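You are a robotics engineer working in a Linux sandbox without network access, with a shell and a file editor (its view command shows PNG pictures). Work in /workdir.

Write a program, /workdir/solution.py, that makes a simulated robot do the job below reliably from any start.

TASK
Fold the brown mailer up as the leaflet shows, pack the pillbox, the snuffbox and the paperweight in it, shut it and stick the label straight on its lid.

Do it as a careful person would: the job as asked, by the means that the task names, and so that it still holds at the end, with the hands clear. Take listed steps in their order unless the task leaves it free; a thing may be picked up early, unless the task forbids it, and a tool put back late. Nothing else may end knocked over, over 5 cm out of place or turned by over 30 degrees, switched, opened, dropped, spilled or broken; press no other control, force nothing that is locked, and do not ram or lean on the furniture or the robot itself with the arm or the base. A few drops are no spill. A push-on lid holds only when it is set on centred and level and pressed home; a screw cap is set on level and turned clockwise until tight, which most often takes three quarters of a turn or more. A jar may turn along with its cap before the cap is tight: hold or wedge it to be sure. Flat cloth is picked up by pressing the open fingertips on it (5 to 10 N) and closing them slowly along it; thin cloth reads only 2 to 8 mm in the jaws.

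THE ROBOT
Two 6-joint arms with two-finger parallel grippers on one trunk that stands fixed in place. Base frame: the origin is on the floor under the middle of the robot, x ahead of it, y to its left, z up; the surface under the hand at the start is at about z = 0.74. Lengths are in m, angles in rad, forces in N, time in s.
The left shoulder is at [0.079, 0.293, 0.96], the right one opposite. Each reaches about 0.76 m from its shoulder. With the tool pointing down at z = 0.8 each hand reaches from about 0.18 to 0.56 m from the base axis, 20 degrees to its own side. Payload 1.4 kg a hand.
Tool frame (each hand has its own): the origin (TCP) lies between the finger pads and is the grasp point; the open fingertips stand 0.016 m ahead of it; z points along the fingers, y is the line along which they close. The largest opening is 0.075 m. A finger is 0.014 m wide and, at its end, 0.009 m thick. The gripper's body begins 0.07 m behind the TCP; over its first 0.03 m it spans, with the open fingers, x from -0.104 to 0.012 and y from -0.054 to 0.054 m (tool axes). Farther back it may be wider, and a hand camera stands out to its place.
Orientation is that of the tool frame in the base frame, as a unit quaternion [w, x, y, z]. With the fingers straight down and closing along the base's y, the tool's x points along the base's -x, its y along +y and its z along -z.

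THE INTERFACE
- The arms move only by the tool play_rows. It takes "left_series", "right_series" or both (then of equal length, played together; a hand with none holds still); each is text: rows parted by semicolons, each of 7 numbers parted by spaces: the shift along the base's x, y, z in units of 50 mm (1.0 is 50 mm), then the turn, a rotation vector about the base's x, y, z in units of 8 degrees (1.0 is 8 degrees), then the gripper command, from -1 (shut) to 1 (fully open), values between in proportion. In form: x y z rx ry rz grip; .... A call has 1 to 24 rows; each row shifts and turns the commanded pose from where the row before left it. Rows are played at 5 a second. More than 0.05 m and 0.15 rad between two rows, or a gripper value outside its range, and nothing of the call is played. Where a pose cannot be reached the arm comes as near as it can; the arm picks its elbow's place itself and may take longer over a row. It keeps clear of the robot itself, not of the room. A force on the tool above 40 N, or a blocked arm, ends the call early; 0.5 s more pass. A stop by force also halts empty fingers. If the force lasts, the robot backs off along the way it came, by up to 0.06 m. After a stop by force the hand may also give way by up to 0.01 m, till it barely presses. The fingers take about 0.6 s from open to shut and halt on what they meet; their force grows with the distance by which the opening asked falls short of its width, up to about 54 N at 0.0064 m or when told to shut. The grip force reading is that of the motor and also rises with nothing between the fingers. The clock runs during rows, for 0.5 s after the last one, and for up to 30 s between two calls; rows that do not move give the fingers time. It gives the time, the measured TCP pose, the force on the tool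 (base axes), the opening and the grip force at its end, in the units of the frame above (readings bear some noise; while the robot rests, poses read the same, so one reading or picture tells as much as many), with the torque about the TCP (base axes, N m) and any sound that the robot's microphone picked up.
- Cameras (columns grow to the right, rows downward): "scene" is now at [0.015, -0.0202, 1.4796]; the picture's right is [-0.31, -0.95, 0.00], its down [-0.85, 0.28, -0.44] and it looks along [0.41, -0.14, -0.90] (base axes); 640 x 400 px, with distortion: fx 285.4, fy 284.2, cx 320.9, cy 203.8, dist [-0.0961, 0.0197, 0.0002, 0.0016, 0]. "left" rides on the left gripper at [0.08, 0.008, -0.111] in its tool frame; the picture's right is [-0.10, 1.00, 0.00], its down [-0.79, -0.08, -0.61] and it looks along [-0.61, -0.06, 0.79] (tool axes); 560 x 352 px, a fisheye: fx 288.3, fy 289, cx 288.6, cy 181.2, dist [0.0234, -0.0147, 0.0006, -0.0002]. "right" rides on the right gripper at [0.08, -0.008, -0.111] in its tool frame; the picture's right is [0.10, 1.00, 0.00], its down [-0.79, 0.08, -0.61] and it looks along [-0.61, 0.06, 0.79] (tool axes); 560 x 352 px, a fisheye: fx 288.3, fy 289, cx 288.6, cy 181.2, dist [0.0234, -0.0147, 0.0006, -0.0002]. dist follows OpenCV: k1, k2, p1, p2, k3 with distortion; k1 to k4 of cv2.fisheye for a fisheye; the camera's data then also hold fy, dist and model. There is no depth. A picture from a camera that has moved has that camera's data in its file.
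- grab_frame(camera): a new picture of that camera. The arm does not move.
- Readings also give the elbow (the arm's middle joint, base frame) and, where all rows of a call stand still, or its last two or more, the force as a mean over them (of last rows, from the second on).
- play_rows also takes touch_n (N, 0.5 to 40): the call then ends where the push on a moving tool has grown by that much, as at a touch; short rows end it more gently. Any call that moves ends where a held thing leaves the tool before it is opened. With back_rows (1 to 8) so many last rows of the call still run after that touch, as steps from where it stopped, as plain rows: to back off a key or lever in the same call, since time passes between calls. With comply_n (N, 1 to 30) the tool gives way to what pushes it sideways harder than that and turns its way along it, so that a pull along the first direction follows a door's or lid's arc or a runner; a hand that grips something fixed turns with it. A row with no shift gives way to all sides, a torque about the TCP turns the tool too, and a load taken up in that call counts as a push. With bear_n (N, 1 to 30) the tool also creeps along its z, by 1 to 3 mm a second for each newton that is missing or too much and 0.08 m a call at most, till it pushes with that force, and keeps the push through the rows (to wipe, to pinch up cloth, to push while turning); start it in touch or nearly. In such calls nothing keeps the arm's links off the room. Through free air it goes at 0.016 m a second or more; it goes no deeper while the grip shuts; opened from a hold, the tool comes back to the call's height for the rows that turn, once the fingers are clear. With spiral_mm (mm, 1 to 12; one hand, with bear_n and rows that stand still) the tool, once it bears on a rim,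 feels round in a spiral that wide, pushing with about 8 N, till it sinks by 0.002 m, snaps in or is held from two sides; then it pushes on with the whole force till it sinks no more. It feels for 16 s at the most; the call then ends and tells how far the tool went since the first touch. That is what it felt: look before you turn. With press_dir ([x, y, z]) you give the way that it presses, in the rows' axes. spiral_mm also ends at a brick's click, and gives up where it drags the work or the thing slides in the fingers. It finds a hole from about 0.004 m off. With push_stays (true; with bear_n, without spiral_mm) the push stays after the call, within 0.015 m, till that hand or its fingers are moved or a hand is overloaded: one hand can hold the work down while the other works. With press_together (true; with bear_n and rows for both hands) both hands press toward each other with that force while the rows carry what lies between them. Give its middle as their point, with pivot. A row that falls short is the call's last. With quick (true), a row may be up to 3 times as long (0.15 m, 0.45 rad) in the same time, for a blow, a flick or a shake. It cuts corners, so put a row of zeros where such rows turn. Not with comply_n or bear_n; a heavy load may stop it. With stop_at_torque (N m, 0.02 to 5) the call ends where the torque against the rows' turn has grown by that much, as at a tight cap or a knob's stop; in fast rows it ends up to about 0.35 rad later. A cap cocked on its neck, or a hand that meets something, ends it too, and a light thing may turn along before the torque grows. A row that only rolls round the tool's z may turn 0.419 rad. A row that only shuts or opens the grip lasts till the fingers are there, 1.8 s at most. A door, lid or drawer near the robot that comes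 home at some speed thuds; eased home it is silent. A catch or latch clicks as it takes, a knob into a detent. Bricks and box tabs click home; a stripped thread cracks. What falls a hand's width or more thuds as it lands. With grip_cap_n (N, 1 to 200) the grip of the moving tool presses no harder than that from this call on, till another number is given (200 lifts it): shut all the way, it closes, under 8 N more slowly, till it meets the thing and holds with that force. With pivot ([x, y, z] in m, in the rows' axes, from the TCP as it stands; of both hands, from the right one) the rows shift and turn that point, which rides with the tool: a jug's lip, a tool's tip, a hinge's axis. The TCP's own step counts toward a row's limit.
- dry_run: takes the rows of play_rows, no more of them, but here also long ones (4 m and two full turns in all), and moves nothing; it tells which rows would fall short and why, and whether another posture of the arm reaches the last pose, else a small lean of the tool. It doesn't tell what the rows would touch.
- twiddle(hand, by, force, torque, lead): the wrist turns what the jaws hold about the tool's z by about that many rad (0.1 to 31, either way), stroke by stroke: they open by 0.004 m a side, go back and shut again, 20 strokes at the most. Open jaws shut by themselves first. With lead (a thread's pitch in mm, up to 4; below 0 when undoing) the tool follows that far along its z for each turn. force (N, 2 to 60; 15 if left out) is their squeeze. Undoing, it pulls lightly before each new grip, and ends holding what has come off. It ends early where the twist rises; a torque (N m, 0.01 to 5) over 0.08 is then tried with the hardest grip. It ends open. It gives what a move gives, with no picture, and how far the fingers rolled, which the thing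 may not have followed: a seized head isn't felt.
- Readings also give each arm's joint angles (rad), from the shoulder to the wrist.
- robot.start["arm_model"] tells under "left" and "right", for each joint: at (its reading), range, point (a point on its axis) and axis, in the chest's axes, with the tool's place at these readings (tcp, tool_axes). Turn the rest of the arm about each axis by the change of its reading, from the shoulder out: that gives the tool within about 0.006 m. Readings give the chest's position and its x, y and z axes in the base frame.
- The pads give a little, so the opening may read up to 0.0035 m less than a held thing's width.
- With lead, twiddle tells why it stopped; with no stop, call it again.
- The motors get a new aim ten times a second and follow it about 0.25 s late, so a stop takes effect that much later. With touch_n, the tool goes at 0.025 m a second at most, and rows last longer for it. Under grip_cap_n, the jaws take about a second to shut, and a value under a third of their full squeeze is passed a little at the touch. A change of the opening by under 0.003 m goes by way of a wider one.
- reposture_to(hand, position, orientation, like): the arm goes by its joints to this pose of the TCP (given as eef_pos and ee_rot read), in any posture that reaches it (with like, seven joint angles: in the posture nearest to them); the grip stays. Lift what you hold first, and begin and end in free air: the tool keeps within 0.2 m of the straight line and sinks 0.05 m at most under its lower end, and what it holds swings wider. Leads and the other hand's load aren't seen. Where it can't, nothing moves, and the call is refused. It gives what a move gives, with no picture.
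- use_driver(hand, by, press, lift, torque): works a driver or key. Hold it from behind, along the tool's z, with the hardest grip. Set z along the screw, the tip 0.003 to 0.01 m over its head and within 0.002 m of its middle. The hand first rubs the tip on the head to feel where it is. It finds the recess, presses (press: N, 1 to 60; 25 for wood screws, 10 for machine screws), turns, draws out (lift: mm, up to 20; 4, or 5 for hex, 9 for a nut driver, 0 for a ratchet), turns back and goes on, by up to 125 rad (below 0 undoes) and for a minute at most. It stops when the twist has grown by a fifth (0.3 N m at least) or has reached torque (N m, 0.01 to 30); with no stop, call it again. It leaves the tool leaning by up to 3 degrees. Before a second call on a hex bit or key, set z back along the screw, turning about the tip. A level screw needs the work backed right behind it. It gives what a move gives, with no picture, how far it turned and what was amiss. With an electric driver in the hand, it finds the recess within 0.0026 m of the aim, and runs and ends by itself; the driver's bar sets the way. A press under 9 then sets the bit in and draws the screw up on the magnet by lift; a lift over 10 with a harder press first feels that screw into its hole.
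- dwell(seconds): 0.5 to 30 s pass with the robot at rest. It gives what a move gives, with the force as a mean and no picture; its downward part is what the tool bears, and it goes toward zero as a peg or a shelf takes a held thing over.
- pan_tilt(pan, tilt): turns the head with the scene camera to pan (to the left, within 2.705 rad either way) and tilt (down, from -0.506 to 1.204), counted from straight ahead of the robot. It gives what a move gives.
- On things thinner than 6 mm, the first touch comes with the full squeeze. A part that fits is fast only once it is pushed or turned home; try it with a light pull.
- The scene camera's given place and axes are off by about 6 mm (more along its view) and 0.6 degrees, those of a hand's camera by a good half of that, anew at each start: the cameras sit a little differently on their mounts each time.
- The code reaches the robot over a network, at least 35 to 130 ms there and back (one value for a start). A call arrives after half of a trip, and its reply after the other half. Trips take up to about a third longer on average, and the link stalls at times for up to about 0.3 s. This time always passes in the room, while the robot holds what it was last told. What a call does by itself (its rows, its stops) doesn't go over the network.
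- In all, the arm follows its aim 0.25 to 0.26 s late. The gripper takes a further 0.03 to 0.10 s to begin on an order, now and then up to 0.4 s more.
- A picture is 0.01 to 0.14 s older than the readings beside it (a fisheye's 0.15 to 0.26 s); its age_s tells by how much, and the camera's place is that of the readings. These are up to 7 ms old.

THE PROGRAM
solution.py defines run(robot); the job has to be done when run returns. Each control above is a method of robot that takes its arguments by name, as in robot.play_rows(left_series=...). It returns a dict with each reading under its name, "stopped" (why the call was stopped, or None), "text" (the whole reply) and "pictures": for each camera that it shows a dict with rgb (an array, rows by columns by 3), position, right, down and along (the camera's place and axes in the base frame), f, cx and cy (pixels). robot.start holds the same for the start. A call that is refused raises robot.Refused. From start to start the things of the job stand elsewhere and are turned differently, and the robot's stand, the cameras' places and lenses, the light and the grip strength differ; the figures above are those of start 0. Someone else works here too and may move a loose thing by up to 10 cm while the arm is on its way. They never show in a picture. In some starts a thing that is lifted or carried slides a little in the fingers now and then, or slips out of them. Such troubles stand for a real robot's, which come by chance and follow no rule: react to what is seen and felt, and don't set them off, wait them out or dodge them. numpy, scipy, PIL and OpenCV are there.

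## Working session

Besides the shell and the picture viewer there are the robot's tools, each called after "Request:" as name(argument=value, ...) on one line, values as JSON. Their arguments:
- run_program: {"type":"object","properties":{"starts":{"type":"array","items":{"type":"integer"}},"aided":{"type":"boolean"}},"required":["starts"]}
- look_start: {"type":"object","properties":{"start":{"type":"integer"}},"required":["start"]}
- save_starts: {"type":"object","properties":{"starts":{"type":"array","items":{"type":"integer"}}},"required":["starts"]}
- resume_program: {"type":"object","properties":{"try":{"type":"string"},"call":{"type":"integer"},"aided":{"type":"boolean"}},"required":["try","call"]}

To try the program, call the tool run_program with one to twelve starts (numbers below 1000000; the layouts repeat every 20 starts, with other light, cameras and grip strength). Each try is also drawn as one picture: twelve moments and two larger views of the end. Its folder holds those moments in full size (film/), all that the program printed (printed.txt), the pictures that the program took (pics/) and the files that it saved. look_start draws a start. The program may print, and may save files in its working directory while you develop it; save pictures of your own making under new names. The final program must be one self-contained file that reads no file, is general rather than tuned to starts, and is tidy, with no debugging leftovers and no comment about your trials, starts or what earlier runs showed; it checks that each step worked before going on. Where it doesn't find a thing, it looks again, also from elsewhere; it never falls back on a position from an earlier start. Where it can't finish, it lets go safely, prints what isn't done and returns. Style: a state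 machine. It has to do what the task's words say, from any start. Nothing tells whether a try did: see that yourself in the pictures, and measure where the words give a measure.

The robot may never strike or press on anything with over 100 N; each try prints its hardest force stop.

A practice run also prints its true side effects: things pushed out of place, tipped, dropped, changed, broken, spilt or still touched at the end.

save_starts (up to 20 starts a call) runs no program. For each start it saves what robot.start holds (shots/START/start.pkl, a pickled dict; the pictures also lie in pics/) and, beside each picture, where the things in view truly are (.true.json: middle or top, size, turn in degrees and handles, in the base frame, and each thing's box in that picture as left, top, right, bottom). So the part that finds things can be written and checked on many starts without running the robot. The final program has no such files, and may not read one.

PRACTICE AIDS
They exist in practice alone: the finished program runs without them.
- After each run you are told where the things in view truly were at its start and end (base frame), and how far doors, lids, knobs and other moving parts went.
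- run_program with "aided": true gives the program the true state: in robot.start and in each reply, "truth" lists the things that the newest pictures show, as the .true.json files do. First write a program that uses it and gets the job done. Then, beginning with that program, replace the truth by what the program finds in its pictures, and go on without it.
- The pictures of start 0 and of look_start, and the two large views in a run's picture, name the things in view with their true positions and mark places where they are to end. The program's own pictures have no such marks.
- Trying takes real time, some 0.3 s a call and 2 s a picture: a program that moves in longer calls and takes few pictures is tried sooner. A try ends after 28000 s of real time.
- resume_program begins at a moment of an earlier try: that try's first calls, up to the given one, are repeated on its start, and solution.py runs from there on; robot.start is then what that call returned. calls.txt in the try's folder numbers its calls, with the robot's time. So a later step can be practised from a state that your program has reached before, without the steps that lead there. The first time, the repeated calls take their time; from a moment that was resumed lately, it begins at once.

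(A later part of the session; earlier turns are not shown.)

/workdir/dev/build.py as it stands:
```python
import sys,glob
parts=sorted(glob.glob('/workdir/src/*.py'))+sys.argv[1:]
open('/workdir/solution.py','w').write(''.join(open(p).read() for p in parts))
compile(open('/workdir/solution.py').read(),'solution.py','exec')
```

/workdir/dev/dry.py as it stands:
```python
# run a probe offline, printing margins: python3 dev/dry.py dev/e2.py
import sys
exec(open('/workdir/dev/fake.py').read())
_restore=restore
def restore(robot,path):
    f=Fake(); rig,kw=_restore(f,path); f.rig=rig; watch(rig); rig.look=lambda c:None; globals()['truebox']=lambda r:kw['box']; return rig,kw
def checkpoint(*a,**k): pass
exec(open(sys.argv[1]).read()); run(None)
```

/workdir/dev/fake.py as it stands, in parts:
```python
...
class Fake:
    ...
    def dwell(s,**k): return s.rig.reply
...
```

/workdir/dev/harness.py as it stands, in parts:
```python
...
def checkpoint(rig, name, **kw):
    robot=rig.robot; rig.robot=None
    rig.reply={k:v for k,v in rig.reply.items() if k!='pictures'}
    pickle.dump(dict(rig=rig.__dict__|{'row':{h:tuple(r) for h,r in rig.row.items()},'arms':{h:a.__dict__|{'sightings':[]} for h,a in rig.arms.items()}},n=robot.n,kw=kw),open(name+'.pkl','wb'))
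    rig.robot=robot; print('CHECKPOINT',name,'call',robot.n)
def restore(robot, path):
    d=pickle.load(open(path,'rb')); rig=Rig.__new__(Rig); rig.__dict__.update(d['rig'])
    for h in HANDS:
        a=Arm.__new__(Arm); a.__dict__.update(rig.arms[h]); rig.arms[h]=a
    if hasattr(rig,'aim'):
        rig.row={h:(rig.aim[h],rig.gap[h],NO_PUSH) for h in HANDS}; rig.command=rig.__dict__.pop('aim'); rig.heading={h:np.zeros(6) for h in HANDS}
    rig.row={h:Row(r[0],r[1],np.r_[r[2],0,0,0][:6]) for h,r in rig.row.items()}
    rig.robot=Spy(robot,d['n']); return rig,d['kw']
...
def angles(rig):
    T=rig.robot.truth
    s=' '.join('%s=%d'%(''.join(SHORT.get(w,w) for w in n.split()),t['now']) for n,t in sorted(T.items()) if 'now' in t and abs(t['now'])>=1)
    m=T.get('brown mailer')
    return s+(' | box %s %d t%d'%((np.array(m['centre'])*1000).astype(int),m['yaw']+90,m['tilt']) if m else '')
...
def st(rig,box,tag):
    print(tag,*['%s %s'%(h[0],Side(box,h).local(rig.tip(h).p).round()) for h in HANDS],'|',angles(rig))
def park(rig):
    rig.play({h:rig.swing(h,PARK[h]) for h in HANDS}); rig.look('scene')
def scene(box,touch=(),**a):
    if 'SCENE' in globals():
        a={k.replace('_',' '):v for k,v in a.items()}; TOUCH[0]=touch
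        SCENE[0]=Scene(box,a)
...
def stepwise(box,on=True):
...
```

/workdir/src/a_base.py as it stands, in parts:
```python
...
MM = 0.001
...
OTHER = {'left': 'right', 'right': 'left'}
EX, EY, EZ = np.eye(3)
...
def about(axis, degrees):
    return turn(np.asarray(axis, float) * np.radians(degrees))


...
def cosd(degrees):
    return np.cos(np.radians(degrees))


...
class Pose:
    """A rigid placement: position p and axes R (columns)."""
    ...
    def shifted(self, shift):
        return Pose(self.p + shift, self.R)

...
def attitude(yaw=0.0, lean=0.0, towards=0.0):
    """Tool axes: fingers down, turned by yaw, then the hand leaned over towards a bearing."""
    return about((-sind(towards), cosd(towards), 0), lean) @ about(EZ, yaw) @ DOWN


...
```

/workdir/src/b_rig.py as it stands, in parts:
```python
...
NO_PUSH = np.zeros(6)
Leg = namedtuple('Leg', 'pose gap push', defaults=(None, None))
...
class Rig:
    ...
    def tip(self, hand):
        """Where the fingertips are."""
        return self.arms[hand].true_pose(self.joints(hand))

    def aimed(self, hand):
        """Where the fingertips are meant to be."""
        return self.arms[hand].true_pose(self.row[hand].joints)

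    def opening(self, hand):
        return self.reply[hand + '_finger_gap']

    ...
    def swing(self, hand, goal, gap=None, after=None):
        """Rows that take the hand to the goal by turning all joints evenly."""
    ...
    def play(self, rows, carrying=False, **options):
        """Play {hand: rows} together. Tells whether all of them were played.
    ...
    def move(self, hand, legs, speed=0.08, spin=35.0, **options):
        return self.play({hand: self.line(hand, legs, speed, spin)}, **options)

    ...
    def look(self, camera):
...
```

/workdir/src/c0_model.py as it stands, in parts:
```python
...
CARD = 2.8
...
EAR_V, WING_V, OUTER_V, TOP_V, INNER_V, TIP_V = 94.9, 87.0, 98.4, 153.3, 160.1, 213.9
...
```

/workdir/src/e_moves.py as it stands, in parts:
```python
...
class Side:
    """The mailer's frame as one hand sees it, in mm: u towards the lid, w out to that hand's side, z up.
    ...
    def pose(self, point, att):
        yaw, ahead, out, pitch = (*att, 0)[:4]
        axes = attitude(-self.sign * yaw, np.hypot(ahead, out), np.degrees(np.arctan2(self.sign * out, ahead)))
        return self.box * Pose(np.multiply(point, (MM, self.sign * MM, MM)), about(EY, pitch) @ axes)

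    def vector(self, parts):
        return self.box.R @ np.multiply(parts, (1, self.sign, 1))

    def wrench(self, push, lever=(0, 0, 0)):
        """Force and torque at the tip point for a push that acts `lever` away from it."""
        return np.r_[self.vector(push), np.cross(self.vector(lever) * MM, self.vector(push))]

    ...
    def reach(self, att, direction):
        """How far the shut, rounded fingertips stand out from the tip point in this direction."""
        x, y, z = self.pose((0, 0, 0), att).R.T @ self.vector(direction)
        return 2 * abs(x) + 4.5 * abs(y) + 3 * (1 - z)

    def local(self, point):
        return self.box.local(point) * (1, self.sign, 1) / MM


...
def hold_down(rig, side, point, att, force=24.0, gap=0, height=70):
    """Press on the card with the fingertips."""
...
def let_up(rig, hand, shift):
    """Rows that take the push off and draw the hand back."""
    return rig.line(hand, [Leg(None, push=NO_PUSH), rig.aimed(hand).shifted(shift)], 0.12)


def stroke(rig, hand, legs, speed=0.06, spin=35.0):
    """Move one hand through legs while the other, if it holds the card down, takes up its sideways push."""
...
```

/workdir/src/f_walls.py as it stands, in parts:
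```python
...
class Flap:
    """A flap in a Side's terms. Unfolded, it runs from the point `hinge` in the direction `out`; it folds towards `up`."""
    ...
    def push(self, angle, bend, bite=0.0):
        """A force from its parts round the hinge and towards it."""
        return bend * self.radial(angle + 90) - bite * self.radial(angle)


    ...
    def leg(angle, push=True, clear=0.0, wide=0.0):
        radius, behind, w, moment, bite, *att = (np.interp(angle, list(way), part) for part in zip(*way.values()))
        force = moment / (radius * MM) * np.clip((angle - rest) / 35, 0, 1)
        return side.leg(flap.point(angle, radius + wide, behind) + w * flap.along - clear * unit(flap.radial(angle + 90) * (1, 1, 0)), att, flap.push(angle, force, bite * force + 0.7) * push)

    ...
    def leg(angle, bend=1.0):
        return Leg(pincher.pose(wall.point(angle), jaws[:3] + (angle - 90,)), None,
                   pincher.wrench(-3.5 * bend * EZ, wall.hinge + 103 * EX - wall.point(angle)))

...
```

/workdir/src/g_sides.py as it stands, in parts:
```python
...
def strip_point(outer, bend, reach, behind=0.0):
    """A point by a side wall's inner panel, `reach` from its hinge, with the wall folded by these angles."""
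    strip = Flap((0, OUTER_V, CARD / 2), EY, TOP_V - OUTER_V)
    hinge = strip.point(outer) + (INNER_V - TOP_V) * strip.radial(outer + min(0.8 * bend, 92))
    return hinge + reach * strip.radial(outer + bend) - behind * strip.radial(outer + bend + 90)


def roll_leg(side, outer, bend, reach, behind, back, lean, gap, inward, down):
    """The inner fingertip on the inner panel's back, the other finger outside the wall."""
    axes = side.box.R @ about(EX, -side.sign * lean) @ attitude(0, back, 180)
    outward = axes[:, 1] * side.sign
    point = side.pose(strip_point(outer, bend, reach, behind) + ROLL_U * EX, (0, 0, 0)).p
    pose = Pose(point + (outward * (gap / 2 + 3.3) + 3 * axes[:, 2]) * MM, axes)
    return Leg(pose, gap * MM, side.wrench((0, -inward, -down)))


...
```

```bash
cd /workdir
python3 - <<'E'
p='src/g_sides.py'; s=open(p).read()
a=s.index("def roll_leg")
s=s[:a]+'''def roll_leg(side, outer, bend, back, lean, clear, inward, down):
    """The inner fingertip on the inner panel's back, the other one `clear` of the upright wall, or shut."""
    axes = side.box.R @ about(EX, -side.sign * lean) @ attitude(0, back, 180)
    point = strip_point(outer, bend, ROLL_REACH, 4.8) + ROLL_U * EX
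    gap = 0 if clear is None else max(0, (OUTER_V + CARD / 2 + clear - point[1]) / cosd(lean) - 3.3)
    shift = axes[:, 1] * side.sign * (gap / 2 + 3.3) + 3 * axes[:, 2]
    return Leg(Pose(side.pose(point, (0, 0, 0)).p + shift * MM, axes), gap * MM, side.wrench((0, -inward, -down)))


ROLL_U, ROLL_REACH = 3, 28
ROLL = [(22, 32, 26, 30, None, 0, 0), (45, 34, 28, 32, None, 0.5, 0), (65, 38, 30, 34, None, 1.5, 0), (82, 42, 31, 36, 12, 2.0, 0.6),
        (92, 52, 32, 36, 22, 2.5, 2), (92, 76, 32, 30, 7, 2.5, 5), (92, 95, 33, 22, 0, 3, 6), (92, 120, 34, 12, -1, 4, 5.5),
        (92, 150, 34, 4, -1, 4.5, 3.5), (92, 168, 34, 1, -1, 4.5, 2), (92, 180, 34, 0, -3, 4, 1.5)]
LIFT = [(3, 0, 4, 5), (8, 0.5, 4.5, 6), (14, 1.5, 4.5, 8), (21, 3, 4, 10), (29, 4.5, 3.2, 13), (37, 5.5, 2.4, 17), (46, 6, 1.5, 20),
        (58, 6, 0.7, 22), (72, 6, 0.4, 24), (86, 6, 0.4, 24), (100, 6, 0.4, 24)]


def lift_strip(rig, side, first):
    """Legs that carry a side wall's cut edge up on a fingertip, which is first pushed against that edge."""
    att, flap = (0, -20, 5), Flap((ROLL_U, OUTER_V, CARD / 2), EY, TIP_V + 2 - OUTER_V)
    foot = flap.point(0) * (1, 1, 0) + side.reach(att, -EY) * EY + (side.reach(att, -EZ) - first) * EZ
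    down = -1.5 * first * EZ
    stroke(rig, side.hand, [side.leg(foot + 8 * EY + 10 * EZ, att), side.leg(foot + 5 * EY, att, down),
                            side.leg(foot - 2 * EY, att, down - 3 * EY), side.leg(foot, att, down - 4.5 * EY)], 0.04)
    rest = 0 if first else 3
    offset = side.local(rig.tip(side.hand).p) - flap.point(rest); print('  start',offset)
    return [side.leg(flap.point(angle, flap.radius - short) + offset, (0, -20 - max(0, angle - 46) / 5, lean),
                     flap.push(angle, 1.6 * min(1, (angle - rest) / 14), bite + first))
            for angle, short, bite, lean in LIFT]


def raise_side(rig, box, hand, state):
    side = Side(box, hand)
    hold_down(rig, Side(box, OTHER[hand]), (-6, 38, 3), (89, -8, 32), 17, 0, 90); st(rig,box,'hold')
    rig.play({hand: rig.swing(hand, side.pose((ROLL_U, 235, 60), (0, -20, 5)), 0)})
    legs = lift_strip(rig, side, True)[:5]
    stroke(rig, hand, legs); st(rig,box,'first')
    stroke(rig, hand, [leg._replace(push=NO_PUSH) for leg in legs[-2:0:-1]] + [legs[1].pose.shifted(side.vector((0, 12, 0)) * MM)]); st(rig,box,'down')
    legs = lift_strip(rig, side, False)
    stroke(rig, hand, legs); st(rig,box,'second')
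    rig.robot.dwell(seconds=2)
    stroke(rig, hand, [leg._replace(push=NO_PUSH) for leg in legs[-2:-6:-1]] + [legs[-5].pose.shifted(side.vector((0, 12, -8)) * MM)], 0.1); st(rig,box,'rest')


def roll_side(rig, box, hand, state):
    side = Side(box, hand)
    stepwise(box)
    for k in ROLL:
        scene(box,(hand+' outer',hand+' top',hand+' inner'),**state,**{hand+' outer':k[0],hand+' top':min(.8*k[1],92),hand+' inner':k[1]-min(.8*k[1],92)})
        stroke(rig,hand,[roll_leg(side,*k)])
    stepwise(box,False)
'''
open(p,'w').write(s)
E
cat > dev/e2.py <<'E'
def run(robot):
    rig,kw=restore(robot,'/workdir/runs/054_start16/p7.pkl'); box=goal=kw['box']
    state={'back':80,'front':80,'right back ear':88,'left back ear':88,'right front ear':92,'left front ear':92}; scene(box,**state)
    raise_side(rig,box,'right',state)
    checkpoint(rig,'p8',box=box)
    roll_side(rig,box,'right',state)
    st(rig,box,'rolled'); print(rig.opening('right')); rig.look('right')
    checkpoint(rig,'p9',box=box)
E
python3 dev/dry.py dev/e2.py | grep -E 'real|other|card|block|table' | uniq;python3 dev/build.py dev/harness.py dev/e2.py
```

```text
hold_down<raise_sid l.card 5(body/front@22/27)
stroke<lift_stri l.card 5(body/front@0/11)
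stroke<raise_sid l.card 5(body/front@0/8)
stroke<raise_sid l.card 5(body/front@0/7)
stroke<lift_stri l.card 5(body/front@0/5)
stroke<raise_sid l.card 5(body/front@0/23)
stroke<raise_sid l.card 5(body/front@0/9)
stroke<s         r.card -2(finger/right inner@2/3) l.card 5(body/front@0/3)
stroke<s         r.card 7(finger/right inner@3/4) l.card 5(body/front@0/4)
stroke<s         r.card 11(finger/right inner@2/3) l.card 5(body/front@0/3)
stroke<s         l.card 5(body/front@0/2)
stroke<s         r.card 6(tip/right back ear@1/2) l.card 5(body/front@0/2)
stroke<s         r.card 1(tip/right back ear@1/2) l.card 5(body/front@0/2)
stroke<s         r.card 0(tip/right back ear@1/2) l.card 5(body/front@0/2)
stroke<s         r.card 0(tip/right back ear@0/1) l.card 5(body/front@0/1) real 22(body@0/1)
stroke<s         r.card -1(tip/right back ear@0/1) l.card 5(body/front@0/1) real 24(body@0/1)
```

Request:
resume_program(try="054_start16", call=158, aided=true)

```text
start 16: the program ran to its end; ended at 424 s after 22 calls; force stops 0; side effects: parcel box is still touched; parcel box right front ear is still touched; picture: runs/058_start16/film.png
truly, at the start (base frame, m): brown mailer middle [0.369, -0.034, 0.741], turned -101.0 degrees; pillbox middle [0.295, 0.306, 0.751], turned -124.0 degrees; brown mailer inside top [0.373, -0.035, 0.743], turned -101.0 degrees; snuffbox middle [0.502, 0.289, 0.751], turned -43.0 degrees; paperweight middle [0.364, 0.264, 0.751], turned -109.0 degrees; label middle [0.346, -0.382, 0.815], turned -68.0 degrees; label feeder middle [0.388, -0.365, 0.777], turned -68.0 degrees; brown mailer left front ear middle [0.316, 0.096, 0.741], turned to -0.0 degrees (shut 90.0, open 0.0); brown mailer left inner wall middle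 [0.406, 0.149, 0.741], turned to -0.0 degrees (shut 90.0, open 0.0); brown mailer left wall top middle [0.4, 0.12, 0.741], turned to -0.0 degrees (shut 90.0, open 0.0); brown mailer left outer wall middle [0.394, 0.09, 0.741], turned to -0.0 degrees (shut 90.0, open 0.0); brown mailer front wall middle [0.292, -0.018, 0.741], turned to 0.0 degrees (shut 90.0, open 0.0); brown mailer left back ear middle [0.469, 0.066, 0.741], turned to 0.0 degrees (shut 90.0, open 0.0); brown mailer right inner wall middle [0.333, -0.217, 0.741], turned to 0.0 degrees (shut 90.0, open 0.0); brown mailer back wall middle [0.447, -0.049, 0.741], turned to -0.0 degrees (shut 90.0, open 0.0); brown mailer right wall top middle [0.339, -0.188, 0.741], turned to -0.0 degrees (shut 90.0, open 0.0)
truly, at the end (base frame, m): brown mailer middle [0.398, -0.002, 0.741], turned -90.0 degrees; pillbox middle [0.295, 0.306, 0.751], turned -124.0 degrees; brown mailer inside top [0.402, -0.002, 0.743], turned -90.0 degrees; snuffbox middle [0.502, 0.289, 0.751], turned -43.0 degrees; paperweight middle [0.364, 0.264, 0.751], turned -109.0 degrees; label middle [0.345, -0.383, 0.815], turned -68.0 degrees; brown mailer right front ear middle [0.362, -0.088, 0.771], turned to 114.4 degrees (shut 90.0, open 0.0); brown mailer right back ear middle [0.432, -0.098, 0.771], turned to 86.2 degrees (shut 90.0, open 0.0); brown mailer left front ear middle [0.363, 0.091, 0.771], turned to 93.1 degrees (shut 90.0, open 0.0); brown mailer front wall middle [0.341, -0.002, 0.768], turned to 80.0 degrees (shut 90.0, open 0.0); brown mailer right outer wall middle [0.398, -0.128, 0.742], turned to 0.2 degrees (shut 90.0, open 0.0); brown mailer left back ear middle [0.431, 0.094, 0.771], turned to 88.2 degrees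 (shut 90.0, open 0.0); brown mailer back wall middle [0.454, -0.002, 0.769], turned to 79.9 degrees (shut 90.0, open 0.0); brown mailer left outer wall middle [0.397, 0.124, 0.742], turned to 0.1 degrees (shut 90.0, open 0.0); brown mailer right wall top middle [0.398, -0.159, 0.742], turned to 8.9 degrees (shut 90.0, open 0.0); brown mailer right lid wing middle [0.467, -0.109, 0.846], turned to 0.8 degrees (shut 90.0, open 0.0)
truly, parts that move: brown mailer left front ear turns from 90 (shut) to 0 (open) degrees: -0 at the start, -0 to 93.2 on the way, 93.1 at the end; brown mailer left inner wall turns from 90 (shut) to 0 (open) degrees: -0 at the start, -0 to 0.5 on the way, 0.5 at the end; brown mailer left wall top turns from 90 (shut) to 0 (open) degrees: -0 at the start, -0.5 to -0 on the way, -0.5 at the end; brown mailer left outer wall turns from 90 (shut) to 0 (open) degrees: -0 at the start, -0 to 0.1 on the way, 0.1 at the end; brown mailer front wall turns from 90 (shut) to 0 (open) degrees: 0 at the start, 0 to 80.2 on the way, 80 at the end; brown mailer left back ear turns from 90 (shut) to 0 (open) degrees: 0 at the start, 0 to 88.3 on the way, 88.2 at the end; brown mailer right inner wall turns from 90 (shut) to 0 (open) degrees: 0 at the start, -1.6 to 12.7 on the way, -1.6 at the end; brown mailer back wall turns from 90 (shut) to 0 (open) degrees: -0 at the start, -0 to 79.9 on the way, 79.9 at the end
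hold l [-11.  39.   1.] r [-160.  398.  227.] | B=79 F=80 LBe=88 LFe=93 RFe=93 | box [398  -2 741] 0 t0
  start [-4.2 10.5 -1.1]
first l [-10.  39.   1.] r [ -2. 205.  52.] | B=79 F=80 LBe=88 LFe=93 Ri=12 Ro=13 Rt=13 | box [398  -2 741] 0 t0
down l [-11.  40.   1.] r [ -2. 236.  14.] | B=79 F=80 LBe=88 LFe=93 | box [398  -2 741] 0 t0
  start [ 0.4  5.8 -6.7]
second l [-10.  39.   1.] r [ -0.  79. 102.] | B=79 F=80 LBe=88 LFe=93 RBe=86 RFe=93 | box [398  -2 741] 0 t0
rest l [-10.  40.   1.] r [  3. 193.  65.] | B=79 F=80 LBe=88 LFe=93 RFe=93 Ri=-1 Rt=8 | box [398  -2 741] 0 t0
CHECKPOINT p8 call 168
   aim [  4. 176.  43.] is [  2. 175.  42.] B=79 F=80 LBe=88 LFe=93 RBe=86 RFe=93 Ri=-1 Rt=8 | box [398  -2 741] 0 t0
   aim [  4. 151.  69.] is [  4. 148.  68.] B=79 F=80 LBe=88 LFe=93 RBe=86 RFe=93 Ri=-1 Rt=8 | box [398  -2 741] 0 t0
   aim [  4. 121.  82.] is [  2. 115.  82.] B=79 F=80 LBe=88 LFe=93 RBe=86 RFe=93 Rt=8 | box [398  -2 741] 0 t0
   aim [  5. 101.  77.] is [ 0. 96. 76.] B=79 F=80 LBe=88 LFe=93 RBe=86 RFe=93 Rt=8 | box [398  -2 741] 0 t0
   aim [ 5. 97. 60.] is [-8. 93. 53.] B=79 F=80 LBe=88 LFe=93 RBe=86 RFe=93 Rt=8 | box [398  -2 741] 0 t0
   aim [ 5. 86. 55.] is [-18.  89.  35.] B=79 F=80 LBe=88 LFe=93 RBe=86 RFe=93 Ri=-1 Rt=8 | box [398  -2 741] 0 t0
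   aim [ 5. 81. 48.] is [-21.  84.  27.] B=79 F=80 LBe=88 LFe=93 RBe=86 RFe=93 Ri=-1 Rt=8 | box [398  -2 741] 0 t0
   aim [ 5. 82. 38.] is [-14.  76.  24.] B=79 F=80 LBe=88 LFe=93 RBe=86 RFe=98 Rt=8 | box [398  -2 741] 0 t0
   aim [ 5. 87. 30.] is [-3. 70. 25.] B=79 F=79 LBe=88 LFe=93 RBe=86 RFe=109 Rt=8 | box [398  -2 741] 0 t0
   aim [ 5. 91. 26.] is [ 4. 69. 27.] B=79 F=80 LBe=88 LFe=93 RBe=86 RFe=113 Rt=8 | box [398  -2 741] 0 t0
   aim [ 5. 93. 25.] is [ 6. 72. 27.] B=79 F=80 LBe=88 LFe=93 RBe=86 RFe=114 Rt=8 | box [398  -2 741] 0 t0
rolled l [-10.  39.   1.] r [ 6. 72. 27.] | B=79 F=80 LBe=88 LFe=93 RBe=86 RFe=114 Rt=8 | box [398  -2 741] 0 t0
0.0074
CHECKPOINT p9 call 180
```

```bash
cd /workdir
cat > dev/e2.py <<'E'
def attempt(rig,box,hand,keys,att0,rub):
    side=Side(box,hand); flap=Flap((ROLL_U,OUTER_V,1.4),EY,TIP_V+2-OUTER_V); att=att0
    rig.play({hand: rig.swing(hand, side.pose((ROLL_U, 235, 60), att), 0)})
    foot=flap.point(0)*(1,1,0)+side.reach(att,-EY)*EY+(side.reach(att,-EZ)-0.3)*EZ
    d=-1.2*EZ
    stroke(rig,hand,[side.leg(foot+6*EY+10*EZ,att),side.leg(foot+3*EY,att,d)],0.04); a=side.local(rig.tip(hand).p)-flap.point(0)
    stroke(rig,hand,[side.leg(foot-2*EY,att,d-3*EY),side.leg(foot-EY,att,d-4.5*EY+rub*EX),side.leg(foot-EY,att,d-4.5*EY-rub*EX),side.leg(foot-EY,att,d-4.5*EY)],0.04)
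    off=side.local(rig.tip(hand).p)-flap.point(0); print(hand,'land',a,'start',off)
    legs=[side.leg(flap.point(a,flap.radius-c)+off,(0,-20-max(0,a-46)/5,lean),flap.push(a,1.6*min(1,a/20),bite)) for a,c,bite,lean in keys]
    for part in (legs[:3],legs[3:5],legs[5:6],legs[6:7],legs[7:]):
        stroke(rig,hand,part); print('   ',(side.local(rig.tip(hand).p)-side.local(rig.aimed(hand).p)).round(1),' '.join(x for x in angles(rig).split() if x[:2] in (hand[0].upper()+k for k in 'oti')))
    stroke(rig, hand, [leg._replace(push=NO_PUSH) for leg in legs[-2:-6:-1]] + [legs[-5].pose.shifted(side.vector((0, 12, -8)) * MM)], 0.1); st(rig,box,'rest')
def run(robot):
    rig,kw=restore(robot,'/workdir/runs/054_start16/p7.pkl'); box=goal=kw['box']
    state={'back':80,'front':80,'right back ear':88,'left back ear':88,'right front ear':92,'left front ear':92}; scene(box,**state)
    K1=[(3,0,5.3,-3),(8,0.3,5.3,-8),(14,1,5.3,-14),(21,2.5,5.3,-20),(29,3.3,5.3,-22),(37,3.5,5.3,-18),(46,3.5,5,-8),(58,4,4,6),(72,5,2,16),(86,6,1,24),(100,6,0.4,24)]
    K2=[(a,c,b,0) if a<50 else (a,c,b,l) for a,c,b,l in K1]
    for hand,K in (('right',K1),('left',K2)):
        hold_down(rig, Side(box, OTHER[hand]), (-6, 38, 3), (89, -8, 32), 17, 0, 90)
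        attempt(rig,box,hand,K,(0,-20,0),3)
        rig.play({OTHER[hand]: let_up(rig, OTHER[hand], 0.12 * EZ)}); park(rig)
    checkpoint(rig,'p8',box=box)
E
python3 dev/dry.py dev/e2.py | grep -E 'real|other|card|block|table' | uniq;python3 dev/build.py dev/harness.py dev/e2.py
```

```text
hold_down<run    l.card 5(body/front@22/27)
stroke<attempt   l.card 5(body/front@0/9)
stroke<attempt   l.card 5(body/front@0/5)
stroke<attempt   r.card 4(body/right wing@3/4) l.card 5(body/front@0/4)
stroke<attempt   r.card -1(body/right wing@0/4) l.card 5(body/front@0/4)
stroke<attempt   r.card 9(body/right wing@0/2) l.card 5(body/front@0/2)
stroke<attempt   l.card 5(body/front@0/2)
stroke<attempt   l.card 5(body/front@0/12)
stroke<attempt   l.card 5(body/front@0/10)
run<<module>     l.card 5(body/front@0/10)
hold_down<run    r.card 5(body/front@22/27)
stroke<attempt   r.card 5(body/front@0/9)
stroke<attempt   r.card 5(body/front@0/5)
stroke<attempt   r.card 5(body/front@0/4)
stroke<attempt   r.card 5(body/front@0/2)
stroke<attempt   r.card 5(body/front@0/11)
stroke<attempt   r.card 5(body/front@0/9)
run<<module>     r.card 5(body/front@0/10)
```

Request:
resume_program(try="054_start16", call=158, aided=true)

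```text
start 16: the program ran to its end; ended at 442 s after 28 calls; force stops 0; side effects: none; picture: runs/059_start16/film.png
truly, at the start (base frame, m): brown mailer middle [0.369, -0.034, 0.741], turned -101.0 degrees; pillbox middle [0.295, 0.306, 0.751], turned -124.0 degrees; brown mailer inside top [0.373, -0.035, 0.743], turned -101.0 degrees; snuffbox middle [0.502, 0.289, 0.751], turned -43.0 degrees; paperweight middle [0.364, 0.264, 0.751], turned -109.0 degrees; label middle [0.346, -0.382, 0.815], turned -68.0 degrees; label feeder middle [0.388, -0.365, 0.777], turned -68.0 degrees; brown mailer left front ear middle [0.316, 0.096, 0.741], turned to -0.0 degrees (shut 90.0, open 0.0); brown mailer left inner wall middle [0.406, 0.149, 0.741], turned to -0.0 degrees (shut 90.0, open 0.0); brown mailer left wall top middle [0.4, 0.12, 0.741], turned to -0.0 degrees (shut 90.0, open 0.0); brown mailer left outer wall middle [0.394, 0.09, 0.741], turned to -0.0 degrees (shut 90.0, open 0.0); brown mailer front wall middle [0.292, -0.018, 0.741], turned to 0.0 degrees (shut 90.0, open 0.0); brown mailer left back ear middle [0.469, 0.066, 0.741], turned to 0.0 degrees (shut 90.0, open 0.0); brown mailer right inner wall middle [0.333, -0.217, 0.741], turned to 0.0 degrees (shut 90.0, open 0.0); brown mailer back wall middle [0.447, -0.049, 0.741], turned to -0.0 degrees (shut 90.0, open 0.0); brown mailer right wall top middle [0.339, -0.188, 0.741], turned to -0.0 degrees (shut 90.0, open 0.0)
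truly, at the end (base frame, m): brown mailer middle [0.398, -0.002, 0.741], turned -90.0 degrees; pillbox middle [0.295, 0.306, 0.751], turned -124.0 degrees; brown mailer inside top [0.402, -0.002, 0.743], turned -90.0 degrees; snuffbox middle [0.502, 0.289, 0.751], turned -43.0 degrees; paperweight middle [0.364, 0.264, 0.751], turned -109.0 degrees; label middle [0.345, -0.383, 0.815], turned -68.0 degrees; label feeder middle [0.387, -0.365, 0.777], turned -68.0 degrees; brown mailer right inner wall middle [0.4, -0.187, 0.753], turned to -1.5 degrees (shut 90.0, open 0.0); brown mailer left inner wall middle [0.397, 0.185, 0.747], turned to -1.6 degrees (shut 90.0, open 0.0); brown mailer left wall top middle [0.397, 0.155, 0.742], turned to 11.4 degrees (shut 90.0, open 0.0); brown mailer right wall top middle [0.4, -0.158, 0.743], turned to 20.3 degrees (shut 90.0, open 0.0); brown mailer right front ear middle [0.365, -0.096, 0.771], turned to 93.2 degrees (shut 90.0, open 0.0); brown mailer left front ear middle [0.364, 0.092, 0.771], turned to 93.1 degrees (shut 90.0, open 0.0); brown mailer left lid wing middle [0.467, 0.106, 0.845], turned to 0.0 degrees (shut 90.0, open 0.0); brown mailer right lid wing middle [0.468, -0.108, 0.846], turned to 0.8 degrees (shut 90.0, open 0.0); brown mailer left outer wall middle [0.397, 0.124, 0.742], turned to 0.0 degrees (shut 90.0, open 0.0)
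truly, parts that move: brown mailer left front ear turns from 90 (shut) to 0 (open) degrees: -0 at the start, -0 to 93.2 on the way, 93.1 at the end; brown mailer left inner wall turns from 90 (shut) to 0 (open) degrees: -0 at the start, -1.6 to 14.7 on the way, -1.6 at the end; brown mailer left wall top turns from 90 (shut) to 0 (open) degrees: -0 at the start, -0.5 to 35.8 on the way, 11.4 at the end; brown mailer left outer wall turns from 90 (shut) to 0 (open) degrees: -0 at the start, -0 to 11.5 on the way, 0 at the end; brown mailer front wall turns from 90 (shut) to 0 (open) degrees: 0 at the start, 0 to 80.2 on the way, 80.2 at the end; brown mailer left back ear turns from 90 (shut) to 0 (open) degrees: 0 at the start, 0 to 88.3 on the way, 88.2 at the end; brown mailer right inner wall turns from 90 (shut) to 0 (open) degrees: 0 at the start, -1.5 to 14.9 on the way, -1.5 at the end; brown mailer back wall turns from 90 (shut) to 0 (open) degrees: -0 at the start, -0 to 79.9 on the way, 79.9 at the end
right land [-3.3 11.6 -1.2] start [-0.5  5.7 -1.2]
    [-0.4 -0.4 -1. ] Ri=7 Ro=4 Rt=7
    [-0.4 -1.7 -1.1] Ri=14 Ro=7 Rt=23
    [ -0.2 -10.2  -3.9] Ri=14 Ro=4 Rt=48
    [  1.2 -21.6  -4.8] Ri=-1 Rt=20
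    [-4.1 -5.5 -2. ] 
rest l [-10.  40.   1.] r [  2. 195.  72.] | B=79 F=80 LBe=88 LFe=93 Ri=-1 Rt=20 | box [398  -2 741] 1 t0
left land [-2.2 11.2 -1.2] start [-1.5  6.2 -1.1]
    [ 0.3 -0.5 -0.8] Li=7 Lo=5 Lt=7
    [ 0.4 -2.1 -0.4] Li=14 Lo=9 Lt=22
    [ 0.2 -6.5 -1.7] Li=14 Lo=11 Lt=35
    [  1.  -15.5  -2.8] Li=-1 Lt=11
    [-2.5 -4.7 -0.1] 
rest l [  3. 196.  74.] r [-10.  39.   1.] | B=79 F=80 Li=-1 Lt=11 RBe=86 RFe=93 Rt=20 | box [398  -2 741] 0 t0
CHECKPOINT p8 call 186
```

```bash
cd /workdir
python3 - <<'E'
p='src/g_sides.py'; s=open(p).read()
a=s.index("LIFT = "); b=s.index("def roll_side")
s=s[:a]+'''RAISE = [(7, 0.5, 3.5, 8), (12, 1, 4, 9), (18, 2, 4, 11), (25, 3, 3.5, 13), (33, 4, 2.8, 16), (42, 5, 2, 19), (52, 6, 1.2, 22),
         (64, 7, 0.6, 24), (76, 8, 0.4, 26), (88, 9, 0.4, 26), (100, 10, 0.4, 26)]


def raise_side(rig, side):
    """Carry a side wall's creased edge up on a fingertip till the wall nearly stands, and let it spring back."""
    att, flap = (0, -20, 8), Flap((ROLL_U, OUTER_V, CARD / 2), EY, TIP_V + 2 - OUTER_V)
    foot = flap.point(0) + (side.reach(att, -EY) - 3) * EY + 1.5 * EZ
    rig.play({side.hand: rig.swing(side.hand, side.pose(foot + (0, 22, 55), att), 0)})
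    stroke(rig, side.hand, [side.leg(foot + 12 * EY, att), side.leg(foot, att, -3.5 * EY)], 0.06)
    offset = side.local(rig.tip(side.hand).p) - flap.point(RAISE[0][0]); print('  start',offset)
    legs = [side.leg(flap.point(angle, flap.radius - short) + offset * (1, 1, 1 - angle / 130), (0, -20 - max(0, angle - 46) / 5, lean),
                     flap.push(angle, 1.6 * min(1, (angle - 5) / 14), bite)) for angle, short, bite, lean in RAISE]
    stroke(rig, side.hand, legs[:6]); st(rig,side.box,'mid')
    stroke(rig, side.hand, legs[6:]); st(rig,side.box,'top')
    rig.robot.dwell(seconds=2)
    stroke(rig, side.hand, [leg._replace(push=NO_PUSH) for leg in legs[-2:-7:-1]] + [legs[-6].pose.shifted(side.vector((0, 8, -5)) * MM)], 0.1); st(rig,side.box,'rest')


'''+s[b:]
open(p,'w').write(s)
E
cat > dev/e2.py <<'E'
def run(robot):
    rig,kw=restore(robot,'/workdir/runs/059_start16/p8.pkl'); box=goal=kw['box']
    state={'back':80,'front':80,'right back ear':88,'left back ear':88,'right front ear':92,'left front ear':92}; scene(box,**state)
    hand='right'
    hold_down(rig, Side(box, OTHER[hand]), (-6, 38, 3), (89, -8, 32), 17, 0, 90)
    raise_side(rig,Side(box,hand))
    checkpoint(rig,'p8',box=box)
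    roll_side(rig,box,'right',state)
    st(rig,box,'rolled'); print(rig.opening('right')); rig.look('right')
    checkpoint(rig,'p9',box=box)
E
python3 dev/dry.py dev/e2.py | grep -E 'r\.card|real|other|block|table' | uniq;python3 dev/build.py dev/harness.py dev/e2.py
```

```text
stroke<s         r.card -2(finger/right inner@2/3) l.card 5(body/front@0/3)
stroke<s         r.card 7(finger/right inner@3/4) l.card 5(body/front@0/4)
stroke<s         r.card 11(finger/right inner@2/3) l.card 5(body/front@0/3)
stroke<s         r.card 6(tip/right back ear@1/2) l.card 5(body/front@0/2)
stroke<s         r.card 1(tip/right back ear@1/2) l.card 5(body/front@0/2)
stroke<s         r.card 0(tip/right back ear@1/2) l.card 5(body/front@0/2)
stroke<s         r.card 0(tip/right back ear@0/1) l.card 5(body/front@0/1) real 22(body@0/1)
stroke<s         r.card -1(tip/right back ear@0/1) l.card 5(body/front@0/1) real 24(body@0/1)
```

Request:
resume_program(try="059_start16", call=186, aided=true)

```text
start 16: the program ran to its end; ended at 478 s after 21 calls; force stops 0; side effects: parcel box is still touched; parcel box right side is still touched; parcel box right inner is still touched; picture: runs/060_start16/film.png
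truly, at the start (base frame, m): brown mailer middle [0.369, -0.034, 0.741], turned -101.0 degrees; pillbox middle [0.295, 0.306, 0.751], turned -124.0 degrees; brown mailer inside top [0.373, -0.035, 0.743], turned -101.0 degrees; snuffbox middle [0.502, 0.289, 0.751], turned -43.0 degrees; paperweight middle [0.364, 0.264, 0.751], turned -109.0 degrees; label middle [0.346, -0.382, 0.815], turned -68.0 degrees; label feeder middle [0.388, -0.365, 0.777], turned -68.0 degrees; brown mailer left front ear middle [0.316, 0.096, 0.741], turned to -0.0 degrees (shut 90.0, open 0.0); brown mailer left inner wall middle [0.406, 0.149, 0.741], turned to -0.0 degrees (shut 90.0, open 0.0); brown mailer left wall top middle [0.4, 0.12, 0.741], turned to -0.0 degrees (shut 90.0, open 0.0); brown mailer left outer wall middle [0.394, 0.09, 0.741], turned to -0.0 degrees (shut 90.0, open 0.0); brown mailer front wall middle [0.292, -0.018, 0.741], turned to 0.0 degrees (shut 90.0, open 0.0); brown mailer left back ear middle [0.469, 0.066, 0.741], turned to 0.0 degrees (shut 90.0, open 0.0); brown mailer right inner wall middle [0.333, -0.217, 0.741], turned to 0.0 degrees (shut 90.0, open 0.0); brown mailer back wall middle [0.447, -0.049, 0.741], turned to -0.0 degrees (shut 90.0, open 0.0); brown mailer right wall top middle [0.339, -0.188, 0.741], turned to -0.0 degrees (shut 90.0, open 0.0)
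truly, at the end (base frame, m): brown mailer middle [0.399, -0.001, 0.741], turned -91.0 degrees; pillbox middle [0.295, 0.306, 0.751], turned -124.0 degrees; brown mailer inside top [0.403, -0.001, 0.743], turned -91.0 degrees; snuffbox middle [0.502, 0.289, 0.751], turned -43.0 degrees; paperweight middle [0.364, 0.264, 0.751], turned -109.0 degrees; label middle [0.345, -0.383, 0.815], turned -68.0 degrees; brown mailer right inner wall middle [0.399, -0.093, 0.773], turned to 115.5 degrees (shut 90.0, open 0.0); brown mailer right outer wall middle [0.399, -0.099, 0.769], turned to 90.2 degrees (shut 90.0, open 0.0); brown mailer right wall top middle [0.399, -0.096, 0.798], turned to 64.3 degrees (shut 90.0, open 0.0); brown mailer right front ear middle [0.365, -0.096, 0.771], turned to 89.7 degrees (shut 90.0, open 0.0); brown mailer right back ear middle [0.432, -0.096, 0.771], turned to 89.7 degrees (shut 90.0, open 0.0); brown mailer left front ear middle [0.366, 0.093, 0.771], turned to 93.0 degrees (shut 90.0, open 0.0); brown mailer front wall middle [0.343, -0.001, 0.768], turned to 80.5 degrees (shut 90.0, open 0.0); brown mailer left back ear middle [0.434, 0.094, 0.771], turned to 88.1 degrees (shut 90.0, open 0.0); brown mailer back wall middle [0.455, -0.001, 0.769], turned to 81.0 degrees (shut 90.0, open 0.0); brown mailer left outer wall middle [0.401, 0.125, 0.741], turned to 0.0 degrees (shut 90.0, open 0.0)
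truly, parts that move: brown mailer left front ear turns from 90 (shut) to 0 (open) degrees: -0 at the start, -0 to 93.2 on the way, 93 at the end; brown mailer left inner wall turns from 90 (shut) to 0 (open) degrees: -0 at the start, -1.6 to 14.8 on the way, -1.6 at the end; brown mailer left wall top turns from 90 (shut) to 0 (open) degrees: -0 at the start, -0.5 to 21.1 on the way, 9.7 at the end; brown mailer left outer wall turns from 90 (shut) to 0 (open) degrees: -0 at the start, -0 to 10.4 on the way, 0 at the end; brown mailer front wall turns from 90 (shut) to 0 (open) degrees: 0 at the start, 0 to 80.5 on the way, 80.5 at the end; brown mailer left back ear turns from 90 (shut) to 0 (open) degrees: 0 at the start, 0 to 88.3 on the way, 88.1 at the end; brown mailer right inner wall turns from 90 (shut) to 0 (open) degrees: 0 at the start, -1.5 to 115.5 on the way, 115.5 at the end; brown mailer back wall turns from 90 (shut) to 0 (open) degrees: -0 at the start, -0 to 81 on the way, 81 at the end
  start [ -0.6   1.8 -13.8]
mid l [-10.  39.   1.] r [ -0. 179.  65.] | B=79 F=80 LBe=88 LFe=93 RBe=86 RFe=93 Ri=7 Ro=20 Rt=40 | box [399  -2 741] 0 t0
top l [-10.  40.   1.] r [ -1.  80. 101.] | B=79 F=80 LBe=88 LFe=93 RFe=93 Ri=6 Ro=82 Rt=38 | box [399  -2 741] 0 t0
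rest l [-10.  40.   1.] r [  2. 192.  62.] | B=79 F=80 LBe=88 LFe=93 Lt=9 RFe=93 Ri=1 Ro=42 Rt=22 | box [399  -2 741] 0 t0
CHECKPOINT p8 call 194
   aim [  4. 176.  43.] is [  4. 176.  42.] B=79 F=80 LBe=88 LFe=93 RBe=86 RFe=93 Ri=1 Ro=42 Rt=22 | box [399  -2 741] 0 t0
   aim [  4. 151.  69.] is [  3. 150.  66.] B=79 F=80 LBe=88 LFe=93 RBe=86 RFe=93 Ri=1 Ro=50 Rt=22 | box [399  -2 741] 0 t0
   aim [  4. 121.  82.] is [  2. 118.  81.] B=79 F=80 LBe=88 LFe=93 RBe=86 RFe=93 Ri=1 Ro=72 Rt=24 | box [399  -2 741] 0 t0
   aim [  5. 101.  77.] is [ 1. 99. 77.] B=79 F=80 LBe=88 LFe=93 RBe=89 RFe=93 Ri=2 Ro=88 Rt=30 | box [399  -2 741] 0 t0
   aim [ 5. 97. 60.] is [ 1. 90. 61.] B=79 F=80 LBe=88 LFe=93 RBe=90 RFe=93 Ri=9 Ro=90 Rt=48 | box [399  -2 741] 0 t0
   aim [ 5. 86. 55.] is [-0. 85. 50.] B=80 F=80 LBe=88 LFe=93 RBe=90 RFe=93 Ri=25 Ro=90 Rt=62 | box [399  -2 741] 0 t0
   aim [ 5. 81. 48.] is [-1. 82. 43.] B=80 F=80 LBe=88 LFe=93 RBe=90 RFe=93 Ri=47 Ro=90 Rt=64 | box [399  -2 741] 0 t0
   aim [ 5. 82. 38.] is [-1. 82. 34.] B=80 F=80 LBe=88 LFe=93 RBe=90 RFe=93 Ri=69 Ro=90 Rt=65 | box [399  -2 741] 0 t0
   aim [ 5. 87. 30.] is [ 0. 85. 28.] B=81 F=80 LBe=88 LFe=93 RBe=90 RFe=92 Ri=90 Ro=90 Rt=64 | box [399  -2 741] 0 t0
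   [call 204] stopped in row 1 (right hand): the held thing left the tool; the commanded pose is now the measured one ['stopped in row 1 (right hand): the held thing left the tool; the commanded pose is now the measured one']
   aim [ 5. 91. 26.] is [ 1. 88. 26.] B=81 F=80 LBe=88 LFe=93 RBe=91 RFe=92 Ri=105 Ro=90 Rt=62 | box [399  -1 741] -1 t0
   aim [ 5. 93. 25.] is [ 1. 92. 25.] B=81 F=80 LBe=88 LFe=93 RBe=89 RFe=89 Ri=115 Ro=90 Rt=64 | box [399  -1 741] -1 t0
rolled l [-10.  38.   0.] r [ 1. 92. 25.] | B=81 F=80 LBe=88 LFe=93 RBe=89 RFe=89 Ri=115 Ro=90 Rt=64 | box [399  -1 741] -1 t0
0.0089
CHECKPOINT p9 call 207
```

```bash
cd /workdir
cat > dev/e2.py <<'E'
def run(robot):
    rig,kw=restore(robot,'/workdir/runs/060_start16/p9.pkl'); box=goal=kw['box']
    hand='right'; side=Side(box,hand)
    print([k for k in rig.reply if not k.startswith(('left','right'))], rig.row[hand].gap, rig.reply['right_grip_force'])
    def note(t): print(t,side.local(rig.tip(hand).p).round(),round(rig.opening(hand)*1000,1),rig.reply['right_grip_force'],' '.join(x for x in angles(rig).split() if x[0] in 'RBF'))
    leg=roll_leg(side,92,180,34,0,-3,3,0)._replace(gap=0)
    rig.move(hand,[leg],grip_cap_n=10); note('cap')
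    for f in (8,14,20,26):
        rig.move(hand,[leg._replace(push=side.wrench((0.4*f,-3,-f)))]); note(f)
    rig.move(hand,[leg._replace(push=side.wrench((0.4*f,-3,-f)))],grip_cap_n=200); note('hard')
    rig.move(hand,[leg]); note('easy')
    rig.move(hand,[roll_leg(side,92,150,34,0,6,0,0)._replace(gap=0.04)]); note('open')
E
python3 dev/build.py dev/harness.py dev/e2.py
```

```text
(no output)
```

Request:
resume_program(try="060_start16", call=207, aided=true)

```text
start 16: the program ran to its end; ended at 487 s after 8 calls; force stops 0; side effects: parcel box left front ear is still touched; parcel box right side is still touched; parcel box right inner is still touched; picture: runs/061_start16/film.png
truly, at the start (base frame, m): brown mailer middle [0.369, -0.034, 0.741], turned -101.0 degrees; pillbox middle [0.295, 0.306, 0.751], turned -124.0 degrees; brown mailer inside top [0.373, -0.035, 0.743], turned -101.0 degrees; snuffbox middle [0.502, 0.289, 0.751], turned -43.0 degrees; paperweight middle [0.364, 0.264, 0.751], turned -109.0 degrees; label middle [0.346, -0.382, 0.815], turned -68.0 degrees; label feeder middle [0.388, -0.365, 0.777], turned -68.0 degrees; brown mailer left front ear middle [0.316, 0.096, 0.741], turned to -0.0 degrees (shut 90.0, open 0.0); brown mailer left inner wall middle [0.406, 0.149, 0.741], turned to -0.0 degrees (shut 90.0, open 0.0); brown mailer left wall top middle [0.4, 0.12, 0.741], turned to -0.0 degrees (shut 90.0, open 0.0); brown mailer left outer wall middle [0.394, 0.09, 0.741], turned to -0.0 degrees (shut 90.0, open 0.0); brown mailer front wall middle [0.292, -0.018, 0.741], turned to 0.0 degrees (shut 90.0, open 0.0); brown mailer left back ear middle [0.469, 0.066, 0.741], turned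 to 0.0 degrees (shut 90.0, open 0.0); brown mailer right inner wall middle [0.333, -0.217, 0.741], turned to 0.0 degrees (shut 90.0, open 0.0); brown mailer back wall middle [0.447, -0.049, 0.741], turned to -0.0 degrees (shut 90.0, open 0.0); brown mailer right wall top middle [0.339, -0.188, 0.741], turned to -0.0 degrees (shut 90.0, open 0.0)
truly, at the end (base frame, m): brown mailer middle [0.395, -0.028, 0.744], turned -92.0 degrees; pillbox middle [0.295, 0.306, 0.751], turned -124.0 degrees; brown mailer inside top [0.399, -0.028, 0.745], turned -92.0 degrees; snuffbox middle [0.502, 0.289, 0.751], turned -43.0 degrees; paperweight middle [0.364, 0.264, 0.751], turned -109.0 degrees; label middle [0.345, -0.383, 0.815], turned -68.0 degrees; brown mailer right inner wall middle [0.392, -0.107, 0.784], turned to 97.4 degrees (shut 90.0, open 0.0); brown mailer right outer wall middle [0.392, -0.127, 0.774], turned to 87.3 degrees (shut 90.0, open 0.0); brown mailer right wall top middle [0.392, -0.124, 0.804], turned to 48.7 degrees (shut 90.0, open 0.0); brown mailer right front ear middle [0.358, -0.121, 0.776], turned to 88.8 degrees (shut 90.0, open 0.0); brown mailer left front ear middle [0.365, 0.072, 0.771], turned to 82.0 degrees (shut 90.0, open 0.0); brown mailer right back ear middle [0.425, -0.123, 0.776], turned to 88.8 degrees (shut 90.0, open 0.0); brown mailer left back ear middle [0.432, 0.067, 0.771], turned to 88.0 degrees (shut 90.0, open 0.0); brown mailer left outer wall middle [0.4, 0.098, 0.741], turned to 1.5 degrees (shut 90.0, open 0.0); brown mailer front wall middle [0.339, -0.025, 0.771], turned to 81.0 degrees (shut 90.0, open 0.0); brown mailer back wall middle [0.451, -0.029, 0.771], turned to 81.1 degrees (shut 90.0, open 0.0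)
truly, parts that move: brown mailer left front ear turns from 90 (shut) to 0 (open) degrees: -0 at the start, -0 to 93.1 on the way, 82 at the end; brown mailer left inner wall turns from 90 (shut) to 0 (open) degrees: -0 at the start, -1.6 to -0 on the way, -1.6 at the end; brown mailer left wall top turns from 90 (shut) to 0 (open) degrees: -0 at the start, -0 to 9.7 on the way, 9.7 at the end; brown mailer left outer wall turns from 90 (shut) to 0 (open) degrees: -0 at the start, -0 to 2.4 on the way, 1.5 at the end; brown mailer front wall turns from 90 (shut) to 0 (open) degrees: 0 at the start, 0 to 81 on the way, 81 at the end; brown mailer left back ear turns from 90 (shut) to 0 (open) degrees: 0 at the start, 0 to 88.2 on the way, 88 at the end; brown mailer right inner wall turns from 90 (shut) to 0 (open) degrees: 0 at the start, -1.4 to 116 on the way, 97.4 at the end; brown mailer back wall turns from 90 (shut) to 0 (open) degrees: -0 at the start, -0 to 81.1 on the way, 81.1 at the end
['stopped', 'text', 'clock', 'chest position', 'chest axes', 'head pan, tilt', 'truth'] 0.007619307972755732 7.6
cap [ 2. 94. 25.] 8.9 7.0 B=81 F=80 RBe=89 RFe=89 Ri=115 Ro=90 Rt=64
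8 [ 3. 96. 24.] 9.0 7.5 B=81 F=80 RBe=89 RFe=90 Ri=115 Ro=90 Rt=64
14 [ 4. 97. 21.] 9.2 8.1 B=81 F=80 RBe=90 RFe=90 Ri=115 Ro=90 Rt=64
20 [ 5. 97. 16.] 9.2 8.9 B=81 F=80 RBe=90 RFe=90 Ri=115 Ro=90 Rt=64
26 [ 6. 99.  7.] 9.2 9.0 B=81 F=81 RBe=90 RFe=90 Ri=115 Ro=90 Rt=64
hard [ 6. 99.  7.] 8.2 55.0 B=81 F=81 RBe=89 RFe=89 Ri=115 Ro=90 Rt=64
easy [  3. 100.  18.] 8.2 55.4 B=81 F=81 RBe=89 RFe=89 Ri=116 Ro=90 Rt=63
open [ -1. 110.  28.] 40.6 1.1 B=81 F=81 RBe=88 RFe=88 Ri=97 Ro=87 Rt=48
```

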